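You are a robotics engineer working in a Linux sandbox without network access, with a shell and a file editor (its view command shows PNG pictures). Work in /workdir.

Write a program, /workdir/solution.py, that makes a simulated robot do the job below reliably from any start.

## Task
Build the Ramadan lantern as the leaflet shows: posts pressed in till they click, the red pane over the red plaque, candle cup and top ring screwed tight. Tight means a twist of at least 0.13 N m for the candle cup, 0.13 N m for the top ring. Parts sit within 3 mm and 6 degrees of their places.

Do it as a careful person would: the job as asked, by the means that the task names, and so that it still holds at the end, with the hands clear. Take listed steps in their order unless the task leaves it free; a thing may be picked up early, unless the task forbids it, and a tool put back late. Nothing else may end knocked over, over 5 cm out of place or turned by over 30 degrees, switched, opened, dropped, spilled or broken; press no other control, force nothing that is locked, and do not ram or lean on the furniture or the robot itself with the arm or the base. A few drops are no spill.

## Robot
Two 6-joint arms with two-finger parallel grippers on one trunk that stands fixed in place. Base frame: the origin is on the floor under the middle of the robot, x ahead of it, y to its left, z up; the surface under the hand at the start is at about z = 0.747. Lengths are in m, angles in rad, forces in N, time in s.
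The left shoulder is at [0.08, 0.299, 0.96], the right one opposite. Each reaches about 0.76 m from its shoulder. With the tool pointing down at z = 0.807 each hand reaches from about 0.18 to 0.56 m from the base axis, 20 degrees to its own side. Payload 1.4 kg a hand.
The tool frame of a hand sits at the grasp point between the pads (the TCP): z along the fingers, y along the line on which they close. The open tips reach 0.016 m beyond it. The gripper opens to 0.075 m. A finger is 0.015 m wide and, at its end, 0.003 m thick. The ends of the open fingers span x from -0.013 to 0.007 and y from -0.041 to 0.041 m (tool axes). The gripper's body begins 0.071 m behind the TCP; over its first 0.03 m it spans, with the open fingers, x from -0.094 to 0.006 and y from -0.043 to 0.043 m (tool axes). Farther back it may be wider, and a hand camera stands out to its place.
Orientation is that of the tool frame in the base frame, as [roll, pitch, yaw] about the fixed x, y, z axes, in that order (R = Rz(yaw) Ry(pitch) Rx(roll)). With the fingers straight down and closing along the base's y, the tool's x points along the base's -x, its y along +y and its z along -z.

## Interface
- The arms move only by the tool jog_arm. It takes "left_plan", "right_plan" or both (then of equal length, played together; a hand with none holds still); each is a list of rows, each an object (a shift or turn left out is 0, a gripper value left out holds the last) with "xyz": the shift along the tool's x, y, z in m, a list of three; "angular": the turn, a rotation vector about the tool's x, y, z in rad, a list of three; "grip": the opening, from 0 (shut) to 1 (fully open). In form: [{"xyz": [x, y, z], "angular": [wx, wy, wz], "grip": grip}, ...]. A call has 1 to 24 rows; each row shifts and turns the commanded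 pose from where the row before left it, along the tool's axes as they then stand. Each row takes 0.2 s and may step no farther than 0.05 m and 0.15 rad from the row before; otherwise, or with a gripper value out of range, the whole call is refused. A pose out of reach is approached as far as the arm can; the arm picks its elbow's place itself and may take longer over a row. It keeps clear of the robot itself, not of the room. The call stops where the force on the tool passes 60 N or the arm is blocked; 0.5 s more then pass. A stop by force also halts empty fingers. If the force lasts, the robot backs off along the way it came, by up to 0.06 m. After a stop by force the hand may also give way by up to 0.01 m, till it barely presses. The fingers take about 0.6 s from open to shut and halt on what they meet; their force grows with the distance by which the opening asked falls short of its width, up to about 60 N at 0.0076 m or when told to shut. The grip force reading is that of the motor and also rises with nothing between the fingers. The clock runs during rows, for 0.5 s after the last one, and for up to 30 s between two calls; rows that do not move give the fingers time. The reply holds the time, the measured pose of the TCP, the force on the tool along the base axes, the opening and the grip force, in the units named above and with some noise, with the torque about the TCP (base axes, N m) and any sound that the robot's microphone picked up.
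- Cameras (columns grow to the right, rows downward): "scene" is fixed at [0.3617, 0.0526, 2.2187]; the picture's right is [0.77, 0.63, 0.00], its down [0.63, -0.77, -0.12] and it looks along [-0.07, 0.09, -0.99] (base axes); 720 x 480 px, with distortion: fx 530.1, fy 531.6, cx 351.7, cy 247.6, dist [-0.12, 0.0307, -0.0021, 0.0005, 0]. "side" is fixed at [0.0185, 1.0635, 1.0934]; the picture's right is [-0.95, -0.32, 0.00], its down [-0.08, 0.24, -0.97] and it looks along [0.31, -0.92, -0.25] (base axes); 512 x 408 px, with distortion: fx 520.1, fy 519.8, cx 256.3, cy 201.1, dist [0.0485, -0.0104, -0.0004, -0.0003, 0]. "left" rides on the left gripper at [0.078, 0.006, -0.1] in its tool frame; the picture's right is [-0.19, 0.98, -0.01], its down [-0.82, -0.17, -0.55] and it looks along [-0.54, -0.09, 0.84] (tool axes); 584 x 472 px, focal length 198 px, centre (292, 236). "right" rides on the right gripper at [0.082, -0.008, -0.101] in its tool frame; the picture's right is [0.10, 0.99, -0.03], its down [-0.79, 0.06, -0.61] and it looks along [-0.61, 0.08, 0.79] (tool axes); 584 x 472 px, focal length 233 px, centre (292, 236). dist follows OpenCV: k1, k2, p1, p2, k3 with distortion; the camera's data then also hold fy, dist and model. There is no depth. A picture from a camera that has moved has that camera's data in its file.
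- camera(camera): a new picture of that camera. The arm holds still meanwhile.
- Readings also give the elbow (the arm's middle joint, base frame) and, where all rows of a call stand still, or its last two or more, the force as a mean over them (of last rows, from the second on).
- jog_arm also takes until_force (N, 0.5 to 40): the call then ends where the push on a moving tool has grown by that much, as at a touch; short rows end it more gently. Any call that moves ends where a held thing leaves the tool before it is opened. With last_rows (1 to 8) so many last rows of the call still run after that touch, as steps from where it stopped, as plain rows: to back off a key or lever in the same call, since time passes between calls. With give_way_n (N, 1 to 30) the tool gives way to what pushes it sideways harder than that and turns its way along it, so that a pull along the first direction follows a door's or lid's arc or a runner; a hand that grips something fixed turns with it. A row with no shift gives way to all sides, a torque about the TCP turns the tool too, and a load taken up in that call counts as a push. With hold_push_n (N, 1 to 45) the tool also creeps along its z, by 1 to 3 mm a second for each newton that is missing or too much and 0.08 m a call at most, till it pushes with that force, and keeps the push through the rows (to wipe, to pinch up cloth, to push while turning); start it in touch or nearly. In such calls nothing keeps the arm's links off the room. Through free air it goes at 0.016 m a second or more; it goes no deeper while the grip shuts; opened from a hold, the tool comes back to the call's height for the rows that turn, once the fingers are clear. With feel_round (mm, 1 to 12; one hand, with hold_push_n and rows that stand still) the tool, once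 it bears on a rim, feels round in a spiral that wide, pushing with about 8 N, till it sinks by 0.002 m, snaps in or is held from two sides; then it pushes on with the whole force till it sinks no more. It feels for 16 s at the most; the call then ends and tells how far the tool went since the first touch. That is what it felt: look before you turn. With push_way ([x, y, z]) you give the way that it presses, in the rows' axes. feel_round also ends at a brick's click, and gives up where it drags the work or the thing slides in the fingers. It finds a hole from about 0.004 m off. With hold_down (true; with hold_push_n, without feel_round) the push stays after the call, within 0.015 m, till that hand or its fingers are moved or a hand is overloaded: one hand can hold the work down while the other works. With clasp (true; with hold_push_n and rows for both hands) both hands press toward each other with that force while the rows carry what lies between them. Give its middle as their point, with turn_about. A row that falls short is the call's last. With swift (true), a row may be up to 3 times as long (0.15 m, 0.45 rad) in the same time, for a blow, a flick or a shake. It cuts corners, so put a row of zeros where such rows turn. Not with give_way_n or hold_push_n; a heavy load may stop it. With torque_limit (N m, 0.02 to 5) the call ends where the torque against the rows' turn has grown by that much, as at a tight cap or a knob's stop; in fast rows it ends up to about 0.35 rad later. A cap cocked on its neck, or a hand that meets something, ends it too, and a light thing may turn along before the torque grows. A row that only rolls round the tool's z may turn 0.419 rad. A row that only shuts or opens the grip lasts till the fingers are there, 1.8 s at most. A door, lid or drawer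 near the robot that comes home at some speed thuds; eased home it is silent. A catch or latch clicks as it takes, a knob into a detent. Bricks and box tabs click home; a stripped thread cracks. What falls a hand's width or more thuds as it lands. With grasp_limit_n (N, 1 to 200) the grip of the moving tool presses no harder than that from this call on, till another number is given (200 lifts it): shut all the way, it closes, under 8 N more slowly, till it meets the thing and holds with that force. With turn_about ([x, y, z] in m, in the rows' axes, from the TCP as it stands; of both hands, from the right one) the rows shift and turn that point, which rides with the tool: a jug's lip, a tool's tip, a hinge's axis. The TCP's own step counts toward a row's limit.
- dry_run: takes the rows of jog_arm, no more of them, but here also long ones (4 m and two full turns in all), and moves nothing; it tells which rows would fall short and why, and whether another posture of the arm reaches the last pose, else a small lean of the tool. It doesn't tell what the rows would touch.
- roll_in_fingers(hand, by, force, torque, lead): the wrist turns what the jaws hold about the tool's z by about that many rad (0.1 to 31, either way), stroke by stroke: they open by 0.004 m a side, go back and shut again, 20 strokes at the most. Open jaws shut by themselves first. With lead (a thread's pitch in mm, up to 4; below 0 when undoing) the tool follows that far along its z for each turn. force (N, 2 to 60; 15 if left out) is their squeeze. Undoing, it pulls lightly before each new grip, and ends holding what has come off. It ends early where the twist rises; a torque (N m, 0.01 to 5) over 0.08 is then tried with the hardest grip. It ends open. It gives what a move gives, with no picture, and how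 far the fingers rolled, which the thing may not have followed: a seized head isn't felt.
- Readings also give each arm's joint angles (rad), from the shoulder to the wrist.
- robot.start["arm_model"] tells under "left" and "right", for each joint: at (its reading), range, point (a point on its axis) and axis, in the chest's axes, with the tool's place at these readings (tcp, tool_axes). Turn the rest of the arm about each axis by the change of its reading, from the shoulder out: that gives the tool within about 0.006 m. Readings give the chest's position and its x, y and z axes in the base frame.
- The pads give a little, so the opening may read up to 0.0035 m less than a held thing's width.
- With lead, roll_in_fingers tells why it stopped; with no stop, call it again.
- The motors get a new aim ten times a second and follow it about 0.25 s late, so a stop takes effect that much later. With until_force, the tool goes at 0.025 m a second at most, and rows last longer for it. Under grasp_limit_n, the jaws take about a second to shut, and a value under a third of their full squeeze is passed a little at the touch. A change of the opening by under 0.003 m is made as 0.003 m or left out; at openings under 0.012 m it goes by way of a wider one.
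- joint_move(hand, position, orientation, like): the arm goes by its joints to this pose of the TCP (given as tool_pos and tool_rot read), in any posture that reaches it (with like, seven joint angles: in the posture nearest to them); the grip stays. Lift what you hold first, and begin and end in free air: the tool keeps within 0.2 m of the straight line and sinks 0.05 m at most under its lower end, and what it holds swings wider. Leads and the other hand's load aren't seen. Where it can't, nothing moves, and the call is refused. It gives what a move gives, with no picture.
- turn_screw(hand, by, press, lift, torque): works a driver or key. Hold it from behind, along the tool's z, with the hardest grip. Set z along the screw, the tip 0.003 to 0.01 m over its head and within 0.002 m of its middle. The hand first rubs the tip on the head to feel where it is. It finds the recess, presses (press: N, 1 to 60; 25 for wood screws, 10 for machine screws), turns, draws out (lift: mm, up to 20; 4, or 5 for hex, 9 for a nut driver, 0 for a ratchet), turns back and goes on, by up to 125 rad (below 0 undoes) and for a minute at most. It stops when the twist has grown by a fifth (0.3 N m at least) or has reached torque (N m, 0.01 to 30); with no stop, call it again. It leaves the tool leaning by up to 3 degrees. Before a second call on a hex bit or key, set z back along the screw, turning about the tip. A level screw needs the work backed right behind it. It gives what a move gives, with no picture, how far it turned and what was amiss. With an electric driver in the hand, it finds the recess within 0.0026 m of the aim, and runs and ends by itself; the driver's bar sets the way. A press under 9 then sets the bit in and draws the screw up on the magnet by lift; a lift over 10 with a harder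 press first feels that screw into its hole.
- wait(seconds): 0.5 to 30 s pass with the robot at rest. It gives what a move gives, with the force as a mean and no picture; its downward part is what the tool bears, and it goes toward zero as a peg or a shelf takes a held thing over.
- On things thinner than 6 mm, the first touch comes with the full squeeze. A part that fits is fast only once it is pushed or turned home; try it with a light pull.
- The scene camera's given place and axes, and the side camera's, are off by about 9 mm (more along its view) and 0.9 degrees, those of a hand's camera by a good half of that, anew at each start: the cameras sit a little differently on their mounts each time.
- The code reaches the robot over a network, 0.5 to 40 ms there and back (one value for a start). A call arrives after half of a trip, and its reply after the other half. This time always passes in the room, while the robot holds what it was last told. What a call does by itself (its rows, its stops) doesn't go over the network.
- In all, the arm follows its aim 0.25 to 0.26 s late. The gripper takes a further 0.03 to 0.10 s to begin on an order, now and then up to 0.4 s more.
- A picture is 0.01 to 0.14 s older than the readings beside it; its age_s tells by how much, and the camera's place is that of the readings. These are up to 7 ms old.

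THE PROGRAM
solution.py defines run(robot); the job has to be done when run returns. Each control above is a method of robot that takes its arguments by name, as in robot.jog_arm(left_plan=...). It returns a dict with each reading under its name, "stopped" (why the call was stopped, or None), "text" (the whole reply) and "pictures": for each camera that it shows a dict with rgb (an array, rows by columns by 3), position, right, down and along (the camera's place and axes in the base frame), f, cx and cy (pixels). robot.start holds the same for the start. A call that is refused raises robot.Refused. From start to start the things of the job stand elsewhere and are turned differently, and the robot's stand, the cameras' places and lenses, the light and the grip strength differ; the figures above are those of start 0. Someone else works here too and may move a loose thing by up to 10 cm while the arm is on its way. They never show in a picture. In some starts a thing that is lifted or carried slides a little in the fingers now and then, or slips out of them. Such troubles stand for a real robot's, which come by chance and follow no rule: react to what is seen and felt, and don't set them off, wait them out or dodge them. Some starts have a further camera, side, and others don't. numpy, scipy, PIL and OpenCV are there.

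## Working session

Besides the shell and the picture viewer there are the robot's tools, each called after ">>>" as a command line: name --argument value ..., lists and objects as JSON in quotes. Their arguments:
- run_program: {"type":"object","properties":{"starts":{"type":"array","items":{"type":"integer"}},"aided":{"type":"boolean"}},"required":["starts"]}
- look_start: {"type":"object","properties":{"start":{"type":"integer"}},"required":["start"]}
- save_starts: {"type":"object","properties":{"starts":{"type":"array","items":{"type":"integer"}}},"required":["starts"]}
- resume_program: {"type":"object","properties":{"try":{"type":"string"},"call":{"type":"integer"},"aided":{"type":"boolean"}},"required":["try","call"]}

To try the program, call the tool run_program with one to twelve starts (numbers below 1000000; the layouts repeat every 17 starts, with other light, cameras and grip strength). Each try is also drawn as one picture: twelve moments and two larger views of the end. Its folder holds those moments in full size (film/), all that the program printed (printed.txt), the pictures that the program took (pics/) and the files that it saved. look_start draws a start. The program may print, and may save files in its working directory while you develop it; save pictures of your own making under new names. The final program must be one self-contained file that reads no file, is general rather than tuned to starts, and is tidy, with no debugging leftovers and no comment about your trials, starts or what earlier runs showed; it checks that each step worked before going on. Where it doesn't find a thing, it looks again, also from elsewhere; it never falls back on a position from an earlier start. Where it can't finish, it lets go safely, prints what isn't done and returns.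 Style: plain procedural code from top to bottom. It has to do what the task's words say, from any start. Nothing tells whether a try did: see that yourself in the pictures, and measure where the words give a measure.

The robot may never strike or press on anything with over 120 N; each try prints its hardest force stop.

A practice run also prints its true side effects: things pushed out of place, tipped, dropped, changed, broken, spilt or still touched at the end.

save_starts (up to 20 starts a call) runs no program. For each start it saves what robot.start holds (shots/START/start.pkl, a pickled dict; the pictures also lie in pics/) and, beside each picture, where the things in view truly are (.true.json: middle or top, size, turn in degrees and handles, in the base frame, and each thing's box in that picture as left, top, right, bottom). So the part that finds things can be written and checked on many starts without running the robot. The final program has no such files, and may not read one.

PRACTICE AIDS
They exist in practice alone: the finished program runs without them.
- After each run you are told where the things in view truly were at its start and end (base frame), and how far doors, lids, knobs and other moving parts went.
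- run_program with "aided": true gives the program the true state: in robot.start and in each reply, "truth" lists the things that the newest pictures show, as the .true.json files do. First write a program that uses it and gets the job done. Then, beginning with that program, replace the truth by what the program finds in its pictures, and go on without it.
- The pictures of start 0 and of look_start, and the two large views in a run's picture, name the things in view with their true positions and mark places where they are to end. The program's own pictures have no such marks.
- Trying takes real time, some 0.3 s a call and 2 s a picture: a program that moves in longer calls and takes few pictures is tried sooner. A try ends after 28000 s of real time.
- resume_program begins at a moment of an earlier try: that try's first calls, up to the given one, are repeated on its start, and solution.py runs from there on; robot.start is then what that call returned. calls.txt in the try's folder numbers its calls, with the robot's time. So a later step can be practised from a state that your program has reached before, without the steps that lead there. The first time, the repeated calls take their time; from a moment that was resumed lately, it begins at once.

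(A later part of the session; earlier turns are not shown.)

>>> run_program --starts '[100,101,102,103,104,105,106,107,108,109,110,111]'

```text
start 100: the program ran to its end; ended at 1868 s after 1140 calls; force stops 0; side effects: none; picture: runs/040_start100/film.png
truly, at the start (base frame, m): lantern plinth middle [0.426, 0.122, 0.76], turned -88.0 degrees; lantern candle middle [0.499, -0.416, 0.788], turned -29.0 degrees; red glass pane middle [0.273, -0.348, 0.811], turned -94.0 degrees; green glass pane middle [0.466, -0.349, 0.811], turned 76.0 degrees; blue glass pane middle [0.311, -0.35, 0.811], turned -102.0 degrees; yellow glass pane middle [0.37, -0.35, 0.811], turned 78.0 degrees; lantern roof middle [0.344, -0.22, 0.801], turned 131.0 degrees; candle cup middle [0.415, 0.283, 0.773], turned -146.0 degrees; corner post middle [0.336, 0.428, 0.818], turned 92.0 degrees; corner post middle [0.32, 0.379, 0.819], turned -94.0 degrees; corner post middle [0.388, 0.422, 0.818], turned 81.0 degrees; corner post middle [0.39, 0.374, 0.819], turned -94.0 degrees; top ring middle [0.309, 0.32, 0.764], turned -124.0 degrees; post board middle [0.429, 0.342, 0.757], turned -94.0 degrees; pane board middle [0.392, -0.296, 0.761], turned -94.0 degrees; lantern leaflet middle [0.675, 0.051, 0.877], turned -94.0 degrees
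truly, at the end (base frame, m): lantern plinth middle [0.285, 0.041, 0.76], turned -88.0 degrees; lantern candle middle [0.286, 0.041, 0.812], turned 96.0 degrees; red glass pane middle [0.244, 0.039, 0.82], turned 92.0 degrees; green glass pane middle [0.287, -0.002, 0.82], turned 2.0 degrees; blue glass pane middle [0.328, 0.042, 0.82], turned 92.0 degrees; yellow glass pane middle [0.285, 0.083, 0.82], turned -178.0 degrees; lantern roof middle [0.286, 0.041, 0.912], turned -89.0 degrees; candle cup middle [0.286, 0.041, 0.782], turned -21.0 degrees; corner post middle [0.33, 0.0, 0.816], turned 2.0 degrees; corner post middle [0.245, -0.003, 0.816], turned 92.0 degrees; corner post middle [0.242, 0.082, 0.816], turned -89.0 degrees; corner post middle [0.327, 0.084, 0.816], turned 2.0 degrees; top ring middle [0.286, 0.041, 0.97], turned 120.0 degrees; small yellow t-shirt middle [0.446, 0.615, 0.781], its own corners (two of the hem, then the upper outer ends) [[0.522, 0.559, 0.75], [0.345, 0.547, 0.753], [0.378, 0.614, 0.749], [0.467, 0.617, 0.749]], the middle of its top edge [0.381, 0.636, 0.75], 18% lying open; washing tub middle [0.453, 0.605, 0.784], turned -3.0 degrees; pane board middle [0.392, -0.296, 0.761], turned -94.0 degrees
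built ['plinth', 'cup', 'candle', 'post 3', 'post 4', 'post 1', 'post 2', 'blue', 'yellow', 'green', 'red', 'roof', 'ring']
Trouble: no hand can take the candle.
Trouble: no hand can take the candle.
Trouble: the candle is no longer there.
The lantern is built.

start 101: the program ran to its end; ended at 1570 s after 1024 calls; force stops 0; side effects: none; picture: runs/040_start101/film.png
truly, at the start (base frame, m): lantern plinth middle [0.489, 0.125, 0.76], turned 99.0 degrees; lantern candle middle [0.516, -0.243, 0.789], turned -150.0 degrees; red glass pane middle [0.382, -0.31, 0.813], turned -97.0 degrees; yellow glass pane middle [0.419, -0.324, 0.813], turned 80.0 degrees; green glass pane middle [0.302, -0.298, 0.813], turned -83.0 degrees; blue glass pane middle [0.264, -0.294, 0.813], turned 83.0 degrees; lantern roof middle [0.353, -0.134, 0.802], turned 51.0 degrees; candle cup middle [0.382, 0.298, 0.774], turned 151.0 degrees; corner post middle [0.35, 0.49, 0.821], turned -96.0 degrees; corner post middle [0.343, 0.418, 0.821], turned -96.0 degrees; corner post middle [0.422, 0.483, 0.821], turned -96.0 degrees; corner post middle [0.415, 0.411, 0.821], turned 84.0 degrees; top ring middle [0.517, 0.38, 0.765], turned 23.0 degrees; pane board middle [0.388, -0.249, 0.761], turned -97.0 degrees; post board middle [0.453, 0.376, 0.757], turned -96.0 degrees; small yellow t-shirt middle [0.476, 0.653, 0.781], its own corners (two of the hem, then the upper outer ends) [[0.552, 0.595, 0.75], [0.375, 0.587, 0.754], [0.409, 0.653, 0.749], [0.498, 0.655, 0.749]], the middle of its top edge [0.413, 0.675, 0.75], 18% lying open
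truly, at the end (base frame, m): lantern plinth middle [0.305, 0.06, 0.76], turned 80.0 degrees; lantern candle middle [0.304, 0.06, 0.814], turned -40.0 degrees; red glass pane middle [0.347, 0.053, 0.822], turned 80.0 degrees; yellow glass pane middle [0.312, 0.103, 0.822], turned 170.0 degrees; green glass pane middle [0.261, 0.068, 0.822], turned -100.0 degrees; blue glass pane middle [0.297, 0.017, 0.822], turned -10.0 degrees; lantern roof middle [0.304, 0.061, 0.916], turned 79.0 degrees; candle cup middle [0.304, 0.061, 0.783], turned -88.0 degrees; corner post middle [0.339, 0.01, 0.818], turned 170.0 degrees; corner post middle [0.254, 0.026, 0.818], turned 80.0 degrees; corner post middle [0.269, 0.111, 0.818], turned 80.0 degrees; corner post middle [0.354, 0.096, 0.818], turned -10.0 degrees; top ring middle [0.304, 0.061, 0.976], turned -154.0 degrees; small yellow t-shirt middle [0.476, 0.653, 0.781], its own corners (two of the hem, then the upper outer ends) [[0.552, 0.595, 0.75], [0.375, 0.587, 0.754], [0.409, 0.653, 0.749], [0.498, 0.655, 0.749]], the middle of its top edge [0.413, 0.675, 0.75], 18% lying open; washing tub middle [0.483, 0.643, 0.784], turned -4.0 degrees; pane board middle [0.388, -0.249, 0.761], turned -97.0 degrees
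built ['plinth', 'cup', 'candle', 'post 3', 'post 4', 'post 1', 'post 2', 'green', 'blue', 'yellow', 'red', 'roof', 'ring']
The lantern is built.

start 102: the program ran to its end; ended at 791 s after 420 calls; force stops 0; side effects: fn post1 is still touched; picture: runs/040_start102/film.png
truly, at the start (base frame, m): lantern plinth middle [0.357, 0.129, 0.761], turned 100.0 degrees; lantern candle middle [0.394, -0.147, 0.788], turned -9.0 degrees; red glass pane middle [0.232, -0.193, 0.809], turned -107.0 degrees; blue glass pane middle [0.422, -0.215, 0.809], turned 86.0 degrees; yellow glass pane middle [0.331, -0.239, 0.809], turned 83.0 degrees; green glass pane middle [0.309, -0.222, 0.809], turned -100.0 degrees; lantern roof middle [0.287, -0.075, 0.8], turned 28.0 degrees; candle cup middle [0.265, 0.347, 0.773], turned -63.0 degrees; corner post middle [0.239, 0.555, 0.816], turned -89.0 degrees; corner post middle [0.242, 0.469, 0.815], turned -99.0 degrees; corner post middle [0.292, 0.574, 0.815], turned 98.0 degrees; corner post middle [0.328, 0.484, 0.815], turned 78.0 degrees; top ring middle [0.402, 0.586, 0.76], turned 19.0 degrees; post board middle [0.345, 0.463, 0.758], turned -89.0 degrees; pane board middle [0.355, -0.173, 0.762], turned -97.0 degrees; lantern leaflet middle [0.604, 0.169, 0.88], turned -89.0 degrees
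truly, at the end (base frame, m): lantern plinth middle [0.319, 0.086, 0.761], turned 99.0 degrees; lantern candle middle [0.319, 0.085, 0.81], turned 174.0 degrees; red glass pane middle [0.232, -0.193, 0.809], turned -107.0 degrees; blue glass pane middle [0.422, -0.215, 0.809], turned 86.0 degrees; yellow glass pane middle [0.331, -0.239, 0.809], turned 83.0 degrees; green glass pane middle [0.309, -0.222, 0.809], turned -100.0 degrees; lantern roof middle [0.287, -0.075, 0.8], turned 28.0 degrees; candle cup middle [0.318, 0.086, 0.782], turned 89.0 degrees; corner post middle [0.239, 0.555, 0.816], turned -89.0 degrees; corner post middle [0.319, 0.253, 1.036], turned -101.0 degrees; corner post middle [0.292, 0.575, 0.815], turned 98.0 degrees; corner post middle [0.328, 0.484, 0.815], turned 78.0 degrees; top ring middle [0.402, 0.586, 0.76], turned 19.0 degrees; post board middle [0.345, 0.463, 0.758], turned -89.0 degrees; lantern leaflet middle [0.604, 0.169, 0.88], turned -89.0 degrees
built ['plinth', 'cup', 'candle']
Trouble: the post 3 has slipped out.
Trouble: no free way for the left arm.
Trouble: no free way for the left arm.
Trouble: no free way for the left arm.
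Trouble: no free way for the left arm.
Trouble: no free way for the left arm.
Traceback (most recent call last):
RuntimeError: no free way for the left arm
During handling of the above exception, another exception occurred:
Traceback (most recent call last):
KeyError: 'too many troubles'

start 103: the program ran to its end; ended at 1688 s after 1104 calls; force stops 0; side effects: none; picture: runs/040_start103/film.png
truly, at the start (base frame, m): lantern plinth middle [0.449, 0.159, 0.767], turned 58.0 degrees; lantern candle middle [0.562, -0.277, 0.796], turned -27.0 degrees; red glass pane middle [0.439, -0.235, 0.82], turned -90.0 degrees; blue glass pane middle [0.474, -0.23, 0.82], turned 101.0 degrees; green glass pane middle [0.379, -0.235, 0.82], turned 90.0 degrees; yellow glass pane middle [0.319, -0.234, 0.82], turned -90.0 degrees; lantern roof middle [0.405, -0.094, 0.81], turned 7.0 degrees; candle cup middle [0.543, 0.33, 0.781], turned -4.0 degrees; corner post middle [0.322, 0.536, 0.827], turned 175.0 degrees; corner post middle [0.323, 0.486, 0.828], turned -92.0 degrees; corner post middle [0.394, 0.529, 0.827], turned 99.0 degrees; corner post middle [0.372, 0.476, 0.827], turned 76.0 degrees; top ring middle [0.468, 0.441, 0.772], turned 129.0 degrees; post board middle [0.435, 0.451, 0.764], turned -92.0 degrees; pane board middle [0.437, -0.173, 0.769], turned -90.0 degrees; small yellow t-shirt middle [0.451, 0.726, 0.789], its own corners (two of the hem, then the upper outer ends) [[0.53, 0.673, 0.758], [0.354, 0.654, 0.761], [0.384, 0.723, 0.757], [0.473, 0.729, 0.757]], the middle of its top edge [0.387, 0.744, 0.758], 18% lying open
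truly, at the end (base frame, m): lantern plinth middle [0.307, 0.082, 0.767], turned 13.0 degrees; lantern candle middle [0.307, 0.083, 0.821], turned 16.0 degrees; red glass pane middle [0.316, 0.04, 0.829], turned -167.0 degrees; blue glass pane middle [0.35, 0.092, 0.829], turned 103.0 degrees; green glass pane middle [0.297, 0.126, 0.829], turned 13.0 degrees; yellow glass pane middle [0.264, 0.073, 0.829], turned -77.0 degrees; lantern roof middle [0.307, 0.083, 0.923], turned 12.0 degrees; candle cup middle [0.307, 0.083, 0.79], turned 81.0 degrees; corner post middle [0.358, 0.05, 0.825], turned 13.0 degrees; corner post middle [0.274, 0.031, 0.825], turned -168.0 degrees; corner post middle [0.339, 0.135, 0.825], turned 12.0 degrees; corner post middle [0.255, 0.116, 0.825], turned -78.0 degrees; top ring middle [0.307, 0.083, 0.983], turned 117.0 degrees; post board middle [0.435, 0.451, 0.764], turned -92.0 degrees; small yellow t-shirt middle [0.451, 0.726, 0.789], its own corners (two of the hem, then the upper outer ends) [[0.53, 0.673, 0.758], [0.354, 0.654, 0.761], [0.384, 0.723, 0.757], [0.473, 0.729, 0.757]], the middle of its top edge [0.387, 0.744, 0.758], 18% lying open; washing tub middle [0.459, 0.717, 0.796], turned 0.0 degrees
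built ['plinth', 'cup', 'candle', 'post 4', 'post 3', 'post 2', 'post 1', 'green', 'yellow', 'blue', 'red', 'roof', 'ring']
The lantern is built.

start 104: the program ran to its end; ended at 1539 s after 1004 calls; force stops 0; side effects: none; picture: runs/040_start104/film.png
truly, at the start (base frame, m): lantern plinth middle [0.471, 0.037, 0.762], turned 42.0 degrees; lantern candle middle [0.556, -0.297, 0.791], turned 171.0 degrees; red glass pane middle [0.482, -0.377, 0.814], turned 90.0 degrees; yellow glass pane middle [0.369, -0.406, 0.814], turned -63.0 degrees; green glass pane middle [0.423, -0.371, 0.814], turned -93.0 degrees; blue glass pane middle [0.338, -0.401, 0.814], turned 107.0 degrees; lantern roof middle [0.348, -0.223, 0.804], turned 58.0 degrees; candle cup middle [0.596, 0.351, 0.775], turned -44.0 degrees; corner post middle [0.365, 0.396, 0.822], turned -95.0 degrees; corner post middle [0.353, 0.3, 0.821], turned -84.0 degrees; corner post middle [0.416, 0.401, 0.821], turned -177.0 degrees; corner post middle [0.417, 0.342, 0.821], turned 91.0 degrees; top ring middle [0.507, 0.298, 0.767], turned -34.0 degrees; pane board middle [0.426, -0.326, 0.763], turned -76.0 degrees; small yellow t-shirt middle [0.498, 0.558, 0.784], its own corners (two of the hem, then the upper outer ends) [[0.574, 0.502, 0.752], [0.398, 0.489, 0.756], [0.43, 0.557, 0.752], [0.519, 0.56, 0.752]], the middle of its top edge [0.434, 0.578, 0.753], 18% lying open; washing tub middle [0.505, 0.548, 0.789], turned -2.0 degrees
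truly, at the end (base frame, m): lantern plinth middle [0.34, -0.031, 0.762], turned 11.0 degrees; lantern candle middle [0.34, -0.03, 0.815], turned 74.0 degrees; red glass pane middle [0.348, -0.073, 0.823], turned -169.0 degrees; yellow glass pane middle [0.382, -0.022, 0.823], turned 101.0 degrees; green glass pane middle [0.332, 0.012, 0.823], turned 11.0 degrees; blue glass pane middle [0.299, -0.039, 0.823], turned -79.0 degrees; lantern roof middle [0.34, -0.03, 0.916], turned 100.0 degrees; candle cup middle [0.34, -0.03, 0.785], turned 12.0 degrees; corner post middle [0.39, -0.064, 0.819], turned -168.0 degrees; corner post middle [0.306, -0.08, 0.819], turned -169.0 degrees; corner post middle [0.374, 0.02, 0.819], turned 11.0 degrees; corner post middle [0.29, 0.004, 0.819], turned 100.0 degrees; top ring middle [0.34, -0.03, 0.975], turned 128.0 degrees; pane board middle [0.426, -0.326, 0.763], turned -76.0 degrees; small yellow t-shirt middle [0.498, 0.558, 0.784], its own corners (two of the hem, then the upper outer ends) [[0.574, 0.502, 0.752], [0.398, 0.489, 0.756], [0.43, 0.557, 0.752], [0.519, 0.56, 0.752]], the middle of its top edge [0.434, 0.578, 0.753], 18% lying open; washing tub middle [0.505, 0.548, 0.789], turned -2.0 degrees
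built ['plinth', 'cup', 'candle', 'post 3', 'post 4', 'post 1', 'post 2', 'green', 'blue', 'yellow', 'red', 'roof', 'ring']
The lantern is built.

start 105: the program ran to its end; ended at 1671 s after 1069 calls; force stops 0; side effects: none; picture: runs/040_start105/film.png
truly, at the start (base frame, m): lantern plinth middle [0.423, 0.258, 0.756], turned -133.0 degrees; lantern candle middle [0.595, 0.085, 0.784], turned 58.0 degrees; red glass pane middle [0.656, 0.048, 0.807], turned -63.0 degrees; yellow glass pane middle [0.528, -0.069, 0.807], turned -50.0 degrees; green glass pane middle [0.626, -0.007, 0.807], turned -41.0 degrees; blue glass pane middle [0.592, -0.032, 0.807], turned -49.0 degrees; lantern roof middle [0.422, 0.075, 0.793], turned -45.0 degrees; candle cup middle [0.288, 0.479, 0.769], turned 174.0 degrees; corner post middle [0.058, 0.547, 0.814], turned 36.0 degrees; corner post middle [0.098, 0.49, 0.814], turned 125.0 degrees; corner post middle [0.115, 0.587, 0.814], turned -55.0 degrees; corner post middle [0.155, 0.53, 0.814], turned 125.0 degrees; top ring middle [0.214, 0.575, 0.76], turned 82.0 degrees; small yellow t-shirt middle [0.021, 0.746, 0.777], its own corners (two of the hem, then the upper outer ends) [[0.115, 0.756, 0.746], [-0.007, 0.628, 0.75], [-0.028, 0.699, 0.746], [0.035, 0.762, 0.746]], the middle of its top edge [-0.04, 0.717, 0.746], 18% lying open; washing tub middle [0.033, 0.743, 0.783], turned 40.0 degrees; post board middle [0.205, 0.528, 0.753], turned -55.0 degrees
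truly, at the end (base frame, m): lantern plinth middle [0.421, 0.345, 0.756], turned -139.0 degrees; lantern candle middle [0.422, 0.345, 0.808], turned 79.0 degrees; red glass pane middle [0.395, 0.377, 0.816], turned 41.0 degrees; yellow glass pane middle [0.39, 0.317, 0.816], turned -49.0 degrees; green glass pane middle [0.449, 0.312, 0.816], turned 41.0 degrees; blue glass pane middle [0.453, 0.373, 0.816], turned -49.0 degrees; lantern roof middle [0.421, 0.345, 0.907], turned -50.0 degrees; candle cup middle [0.421, 0.345, 0.778], turned 139.0 degrees; corner post middle [0.362, 0.349, 0.811], turned -49.0 degrees; corner post middle [0.426, 0.404, 0.811], turned 40.0 degrees; corner post middle [0.417, 0.285, 0.811], turned -139.0 degrees; corner post middle [0.481, 0.34, 0.811], turned 131.0 degrees; top ring middle [0.421, 0.345, 0.965], turned 97.0 degrees; post board middle [0.205, 0.528, 0.753], turned -55.0 degrees; lantern leaflet middle [0.589, 0.456, 0.873], turned -50.0 degrees; small yellow t-shirt middle [0.021, 0.746, 0.777], its own corners (two of the hem, then the upper outer ends) [[0.115, 0.756, 0.746], [-0.007, 0.628, 0.75], [-0.028, 0.699, 0.746], [0.035, 0.762, 0.746]], the middle of its top edge [-0.04, 0.717, 0.746], 18% lying open
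built ['plinth', 'cup', 'candle', 'post 2', 'post 1', 'post 4', 'post 3', 'green', 'blue', 'yellow', 'red', 'roof', 'ring']
The lantern is built.

start 106: the program ran to its end; ended at 1640 s after 890 calls; force stops 0; side effects: fn post2 is still touched; picture: runs/040_start106/film.png
truly, at the start (base frame, m): lantern plinth middle [0.486, 0.422, 0.765], turned -51.0 degrees; lantern candle middle [0.746, 0.223, 0.792], turned -54.0 degrees; red glass pane middle [0.634, 0.019, 0.814], turned -40.0 degrees; blue glass pane middle [0.716, 0.149, 0.814], turned -41.0 degrees; yellow glass pane middle [0.664, 0.074, 0.814], turned 142.0 degrees; green glass pane middle [0.755, 0.182, 0.814], turned 144.0 degrees; lantern roof middle [0.551, 0.177, 0.804], turned 93.0 degrees; candle cup middle [0.27, 0.506, 0.778], turned -80.0 degrees; corner post middle [0.078, 0.598, 0.821], turned -59.0 degrees; corner post middle [0.112, 0.541, 0.821], turned -59.0 degrees; corner post middle [0.143, 0.61, 0.82], turned 34.0 degrees; corner post middle [0.169, 0.576, 0.821], turned -59.0 degrees; top ring middle [0.202, 0.617, 0.77], turned -74.0 degrees; small yellow t-shirt middle [0.001, 0.774, 0.787], its own corners (two of the hem, then the upper outer ends) [[0.092, 0.8, 0.756], [-0.006, 0.653, 0.76], [-0.04, 0.72, 0.756], [0.012, 0.792, 0.756]], the middle of its top edge [-0.055, 0.736, 0.757], 18% lying open; washing tub middle [0.013, 0.774, 0.79], turned 50.0 degrees; post board middle [0.216, 0.571, 0.762], turned -59.0 degrees
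truly, at the end (base frame, m): lantern plinth middle [0.377, 0.406, 0.765], turned -115.0 degrees; lantern candle middle [0.378, 0.405, 0.815], turned -37.0 degrees; red glass pane middle [0.634, 0.019, 0.814], turned -40.0 degrees; blue glass pane middle [0.716, 0.149, 0.814], turned -41.0 degrees; yellow glass pane middle [0.664, 0.074, 0.814], turned 142.0 degrees; green glass pane middle [0.755, 0.182, 0.814], turned 144.0 degrees; lantern roof middle [0.551, 0.177, 0.804], turned 93.0 degrees; candle cup middle [0.378, 0.406, 0.786], turned 110.0 degrees; corner post middle [0.325, 0.386, 0.818], turned 65.0 degrees; corner post middle [0.397, 0.353, 0.818], turned 155.0 degrees; corner post middle [0.341, 0.226, 1.047], turned -155.0 degrees; corner post middle [0.431, 0.425, 0.818], turned 156.0 degrees; top ring middle [0.202, 0.617, 0.77], turned -74.0 degrees
built ['plinth', 'cup', 'candle', 'post 3', 'post 4', 'post 1']
e: the post 4 has slid in the jaws.
Trouble: the post 4 has slipped out.
Trouble: the post 2 has slipped out.
Trouble: out of reach.
Trouble: no free way for the left arm.
Trouble: no free way for the left arm.
Trouble: no free way for the left arm.
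Trouble: no free way for the left arm.
Traceback (most recent call last):
RuntimeError: no free way for the left arm
During handling of the above exception, another exception occurred:
Traceback (most recent call last):
KeyError: 'too many troubles'

start 107: the program ran to its end; ended at 1582 s after 1036 calls; force stops 0; side effects: none; picture: runs/040_start107/film.png
truly, at the start (base frame, m): lantern plinth middle [0.462, 0.002, 0.762], turned -92.0 degrees; lantern candle middle [0.463, -0.397, 0.788], turned -21.0 degrees; red glass pane middle [0.38, -0.416, 0.809], turned 91.0 degrees; yellow glass pane middle [0.253, -0.432, 0.809], turned 79.0 degrees; green glass pane middle [0.305, -0.416, 0.809], turned 80.0 degrees; blue glass pane middle [0.324, -0.414, 0.809], turned 81.0 degrees; lantern roof middle [0.261, -0.235, 0.797], turned -20.0 degrees; candle cup middle [0.517, 0.268, 0.774], turned -108.0 degrees; corner post middle [0.345, 0.398, 0.815], turned 87.0 degrees; corner post middle [0.316, 0.331, 0.816], turned -97.0 degrees; corner post middle [0.39, 0.388, 0.816], turned -97.0 degrees; corner post middle [0.381, 0.323, 0.816], turned -97.0 degrees; top ring middle [0.401, 0.257, 0.766], turned -13.0 degrees; pane board middle [0.336, -0.371, 0.762], turned -88.0 degrees; post board middle [0.415, 0.29, 0.759], turned -97.0 degrees; lantern leaflet middle [0.634, -0.095, 0.88], turned -98.0 degrees
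truly, at the end (base frame, m): lantern plinth middle [0.284, 0.041, 0.762], turned -167.0 degrees; lantern candle middle [0.284, 0.04, 0.81], turned 71.0 degrees; red glass pane middle [0.275, 0.078, 0.818], turned -167.0 degrees; yellow glass pane middle [0.247, 0.031, 0.818], turned -77.0 degrees; green glass pane middle [0.293, 0.001, 0.818], turned 13.0 degrees; blue glass pane middle [0.323, 0.049, 0.818], turned -77.0 degrees; lantern roof middle [0.285, 0.04, 0.903], turned 103.0 degrees; candle cup middle [0.284, 0.04, 0.782], turned -36.0 degrees; corner post middle [0.332, 0.011, 0.814], turned 14.0 degrees; corner post middle [0.255, -0.007, 0.814], turned 103.0 degrees; corner post middle [0.314, 0.087, 0.814], turned -166.0 degrees; corner post middle [0.237, 0.069, 0.814], turned -167.0 degrees; top ring middle [0.285, 0.04, 0.957], turned 2.0 degrees; pane board middle [0.336, -0.371, 0.762], turned -88.0 degrees; small yellow t-shirt middle [0.454, 0.549, 0.784], its own corners (two of the hem, then the upper outer ends) [[0.527, 0.489, 0.753], [0.35, 0.485, 0.756], [0.386, 0.551, 0.752], [0.475, 0.549, 0.752]], the middle of its top edge [0.391, 0.572, 0.753], 18% lying open; washing tub middle [0.461, 0.538, 0.788], turned -5.0 degrees
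built ['plinth', 'cup', 'candle', 'post 3', 'post 4', 'post 1', 'post 2', 'green', 'blue', 'yellow', 'red', 'roof', 'ring']
The lantern is built.

start 108: the program ran to its end; ended at 1606 s after 1004 calls; force stops 0; side effects: none; picture: runs/040_start108/film.png
truly, at the start (base frame, m): lantern plinth middle [0.337, 0.392, 0.767], turned -168.0 degrees; lantern candle middle [0.546, 0.251, 0.796], turned -120.0 degrees; red glass pane middle [0.601, 0.07, 0.82], turned -61.0 degrees; green glass pane middle [0.546, 0.057, 0.82], turned 130.0 degrees; blue glass pane middle [0.521, 0.013, 0.82], turned 130.0 degrees; yellow glass pane middle [0.654, 0.11, 0.82], turned -50.0 degrees; lantern roof middle [0.468, 0.19, 0.809], turned -65.0 degrees; candle cup middle [0.23, 0.605, 0.78], turned -101.0 degrees; corner post middle [0.02, 0.623, 0.826], turned 127.0 degrees; corner post middle [0.048, 0.582, 0.827], turned 131.0 degrees; corner post middle [0.036, 0.671, 0.826], turned 140.0 degrees; corner post middle [0.103, 0.629, 0.827], turned 131.0 degrees; top ring middle [0.15, 0.641, 0.772], turned -90.0 degrees; post board middle [0.155, 0.633, 0.764], turned -49.0 degrees; small yellow t-shirt middle [-0.029, 0.838, 0.788], its own corners (two of the hem, then the upper outer ends) [[0.064, 0.853, 0.757], [-0.051, 0.719, 0.76], [-0.076, 0.789, 0.756], [-0.016, 0.855, 0.756]], the middle of its top edge [-0.089, 0.807, 0.757], 18% lying open; washing tub middle [-0.017, 0.836, 0.792], turned 43.0 degrees
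truly, at the end (base frame, m): lantern plinth middle [0.341, 0.479, 0.767], turned 162.0 degrees; lantern candle middle [0.34, 0.478, 0.821], turned -132.0 degrees; red glass pane middle [0.354, 0.519, 0.829], turned -18.0 degrees; green glass pane middle [0.299, 0.492, 0.829], turned -108.0 degrees; blue glass pane middle [0.328, 0.437, 0.829], turned 162.0 degrees; yellow glass pane middle [0.382, 0.465, 0.829], turned 72.0 degrees; lantern roof middle [0.34, 0.478, 0.923], turned -109.0 degrees; candle cup middle [0.34, 0.478, 0.79], turned 162.0 degrees; corner post middle [0.395, 0.506, 0.824], turned 73.0 degrees; corner post middle [0.368, 0.424, 0.824], turned -18.0 degrees; corner post middle [0.286, 0.451, 0.824], turned 72.0 degrees; corner post middle [0.313, 0.533, 0.824], turned 162.0 degrees; top ring middle [0.34, 0.478, 0.983], turned 109.0 degrees; post board middle [0.155, 0.633, 0.764], turned -49.0 degrees; lantern leaflet middle [0.58, 0.557, 0.884], turned -47.0 degrees
built ['plinth', 'cup', 'candle', 'post 2', 'post 4', 'post 1', 'post 3', 'blue', 'yellow', 'green', 'red', 'roof', 'ring']
The lantern is built.

start 109: the program ran to its end; ended at 1042 s after 617 calls; force stops 0; side effects: fn post3 is still touched; picture: runs/040_start109/film.png
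truly, at the start (base frame, m): lantern plinth middle [0.505, 0.128, 0.762], turned 114.0 degrees; lantern candle middle [0.56, -0.177, 0.791], turned 135.0 degrees; red glass pane middle [0.392, -0.316, 0.815], turned 91.0 degrees; green glass pane middle [0.452, -0.315, 0.815], turned -89.0 degrees; blue glass pane middle [0.492, -0.328, 0.815], turned -80.0 degrees; yellow glass pane middle [0.332, -0.317, 0.815], turned 91.0 degrees; lantern roof middle [0.317, -0.149, 0.801], turned 3.0 degrees; candle cup middle [0.596, 0.354, 0.775], turned -152.0 degrees; corner post middle [0.356, 0.452, 0.821], turned 102.0 degrees; corner post middle [0.364, 0.403, 0.822], turned 2.0 degrees; corner post middle [0.439, 0.472, 0.822], turned 3.0 degrees; corner post middle [0.432, 0.374, 0.821], turned 84.0 degrees; top ring middle [0.53, 0.46, 0.767], turned -114.0 degrees; pane board middle [0.448, -0.253, 0.763], turned -89.0 degrees; small yellow t-shirt middle [0.495, 0.652, 0.783], its own corners (two of the hem, then the upper outer ends) [[0.572, 0.596, 0.752], [0.395, 0.584, 0.755], [0.428, 0.651, 0.751], [0.517, 0.654, 0.751]], the middle of its top edge [0.431, 0.672, 0.752], 18% lying open; post board middle [0.476, 0.367, 0.759], turned -93.0 degrees
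truly, at the end (base frame, m): lantern plinth middle [0.339, 0.053, 0.762], turned 101.0 degrees; lantern candle middle [0.339, 0.053, 0.816], turned 158.0 degrees; red glass pane middle [0.392, -0.316, 0.814], turned 91.0 degrees; green glass pane middle [0.452, -0.315, 0.814], turned -89.0 degrees; blue glass pane middle [0.492, -0.328, 0.814], turned -80.0 degrees; yellow glass pane middle [0.332, -0.317, 0.814], turned 91.0 degrees; lantern roof middle [0.317, -0.149, 0.801], turned 3.0 degrees; candle cup middle [0.338, 0.052, 0.785], turned 10.0 degrees; corner post middle [0.389, 0.018, 0.819], turned 11.0 degrees; corner post middle [0.304, 0.002, 0.819], turned -169.0 degrees; corner post middle [0.439, 0.472, 0.822], turned 3.0 degrees; corner post middle [0.288, 0.087, 0.833], turned 101.0 degrees; top ring middle [0.53, 0.46, 0.767], turned -114.0 degrees; post board middle [0.476, 0.367, 0.759], turned -93.0 degrees; pane board middle [0.448, -0.253, 0.763], turned -89.0 degrees; lantern leaflet middle [0.719, 0.031, 0.879], turned -92.0 degrees
built ['plinth', 'cup', 'candle', 'post 4', 'post 3']
Trouble: the post 1 has slipped out.
Trouble: the post 1 doesn't click.
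Trouble: the post 1 doesn't click.
Trouble: the post 1 doesn't click.
Trouble: the post 1 doesn't click.
Trouble: the post 1 doesn't click.
Traceback (most recent call last):
RuntimeError: the post 1 doesn't click
During handling of the above exception, another exception occurred:
Traceback (most recent call last):
KeyError: 'too many troubles'

start 110: the program ran to its end; ended at 1668 s after 998 calls; force stops 0; side effects: none; picture: runs/040_start110/film.png
truly, at the start (base frame, m): lantern plinth middle [0.355, 0.358, 0.774], turned -66.0 degrees; lantern candle middle [0.622, 0.246, 0.803], turned 60.0 degrees; red glass pane middle [0.583, 0.042, 0.826], turned -54.0 degrees; green glass pane middle [0.638, 0.086, 0.826], turned 120.0 degrees; blue glass pane middle [0.548, 0.029, 0.826], turned 124.0 degrees; yellow glass pane middle [0.51, 0.018, 0.826], turned -40.0 degrees; lantern roof middle [0.466, 0.154, 0.816], turned 10.0 degrees; candle cup middle [0.206, 0.512, 0.787], turned -168.0 degrees; corner post middle [0.002, 0.623, 0.834], turned 131.0 degrees; corner post middle [0.078, 0.57, 0.833], turned 136.0 degrees; corner post middle [0.073, 0.656, 0.833], turned 121.0 degrees; corner post middle [0.104, 0.616, 0.834], turned -49.0 degrees; top ring middle [0.126, 0.783, 0.769], turned 112.0 degrees; lantern leaflet middle [0.557, 0.571, 0.891], turned -47.0 degrees; post board middle [0.156, 0.62, 0.771], turned -49.0 degrees; pane board middle [0.562, 0.113, 0.775], turned -56.0 degrees
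truly, at the end (base frame, m): lantern plinth middle [0.351, 0.46, 0.774], turned -111.0 degrees; lantern candle middle [0.352, 0.46, 0.828], turned 76.0 degrees; red glass pane middle [0.311, 0.475, 0.836], turned 69.0 degrees; green glass pane middle [0.336, 0.42, 0.836], turned 159.0 degrees; blue glass pane middle [0.392, 0.445, 0.836], turned -111.0 degrees; yellow glass pane middle [0.367, 0.5, 0.836], turned -21.0 degrees; lantern roof middle [0.351, 0.459, 0.93], turned 69.0 degrees; candle cup middle [0.351, 0.46, 0.797], turned 136.0 degrees; corner post middle [0.376, 0.404, 0.831], turned -21.0 degrees; corner post middle [0.327, 0.516, 0.831], turned 159.0 degrees; corner post middle [0.295, 0.435, 0.831], turned 159.0 degrees; corner post middle [0.408, 0.484, 0.831], turned -111.0 degrees; top ring middle [0.123, 0.805, 0.766], turned 98.0 degrees; post board middle [0.156, 0.62, 0.771], turned -49.0 degrees; washing tub middle [-0.038, 0.839, 0.799], turned 46.0 degrees; small yellow t-shirt middle [-0.05, 0.841, 0.795], its own corners (two of the hem, then the upper outer ends) [[0.044, 0.859, 0.764], [-0.064, 0.719, 0.768], [-0.095, 0.79, 0.763], [-0.037, 0.858, 0.763]], the middle of its top edge [-0.109, 0.806, 0.764], 19% lying open
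built ['plinth', 'cup', 'candle', 'post 1', 'post 2', 'post 3', 'post 4', 'blue', 'yellow', 'green', 'red', 'roof']
Trouble: the left hand can't reach that far.
Trouble: the ring isn't in the jaws.
Trouble: the ring isn't in the jaws.
Trouble: no hand can take the ring.
Trouble: no hand can take the ring.
Trouble: no hand can take the ring.
Trouble: no hand can take the ring.
Traceback (most recent call last):
RuntimeError: no hand can take the ring
During handling of the above exception, another exception occurred:
Traceback (most recent call last):
KeyError: 'too many troubles'

start 111: the program ran to its end; ended at 1747 s after 1116 calls; force stops 0; side effects: none; picture: runs/040_start111/film.png
truly, at the start (base frame, m): lantern plinth middle [0.412, 0.341, 0.771], turned 133.0 degrees; lantern candle middle [0.676, 0.191, 0.799], turned -165.0 degrees; red glass pane middle [0.541, 0.019, 0.822], turned -71.0 degrees; blue glass pane middle [0.669, 0.079, 0.822], turned -81.0 degrees; yellow glass pane middle [0.612, 0.059, 0.822], turned 104.0 degrees; green glass pane middle [0.587, 0.059, 0.822], turned 113.0 degrees; lantern roof middle [0.553, 0.176, 0.812], turned -166.0 degrees; candle cup middle [0.232, 0.756, 0.784], turned 116.0 degrees; corner post middle [0.046, 0.61, 0.83], turned -48.0 degrees; corner post middle [0.094, 0.558, 0.83], turned 132.0 degrees; corner post middle [0.08, 0.644, 0.829], turned -52.0 degrees; corner post middle [0.145, 0.605, 0.83], turned 132.0 degrees; top ring middle [0.183, 0.582, 0.776], turned -158.0 degrees; post board middle [0.195, 0.61, 0.768], turned -48.0 degrees; small yellow t-shirt middle [0.006, 0.832, 0.793], its own corners (two of the hem, then the upper outer ends) [[0.1, 0.845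, 0.762], [-0.017, 0.713, 0.765], [-0.041, 0.784, 0.761], [0.02, 0.848, 0.761]], the middle of its top edge [-0.053, 0.801, 0.762], 18% lying open; washing tub middle [0.019, 0.83, 0.801], turned 42.0 degrees
truly, at the end (base frame, m): lantern plinth middle [0.369, 0.405, 0.771], turned 72.0 degrees; lantern candle middle [0.369, 0.405, 0.823], turned -146.0 degrees; red glass pane middle [0.408, 0.392, 0.831], turned 72.0 degrees; blue glass pane middle [0.382, 0.445, 0.831], turned -18.0 degrees; yellow glass pane middle [0.329, 0.418, 0.831], turned -108.0 degrees; green glass pane middle [0.356, 0.366, 0.831], turned 162.0 degrees; lantern roof middle [0.368, 0.405, 0.922], turned -109.0 degrees; candle cup middle [0.368, 0.405, 0.793], turned 84.0 degrees; corner post middle [0.421, 0.432, 0.827], turned -108.0 degrees; corner post middle [0.395, 0.352, 0.827], turned -18.0 degrees; corner post middle [0.342, 0.458, 0.827], turned -107.0 degrees; corner post middle [0.315, 0.379, 0.827], turned -18.0 degrees; top ring middle [0.368, 0.405, 0.98], turned 36.0 degrees; post board middle [0.195, 0.61, 0.768], turned -48.0 degrees; lantern leaflet middle [0.584, 0.562, 0.889], turned -49.0 degrees
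built ['plinth', 'cup', 'candle', 'post 4', 'post 3', 'post 1', 'post 2', 'yellow', 'green', 'blue', 'red', 'roof', 'ring']
The lantern is built.
```

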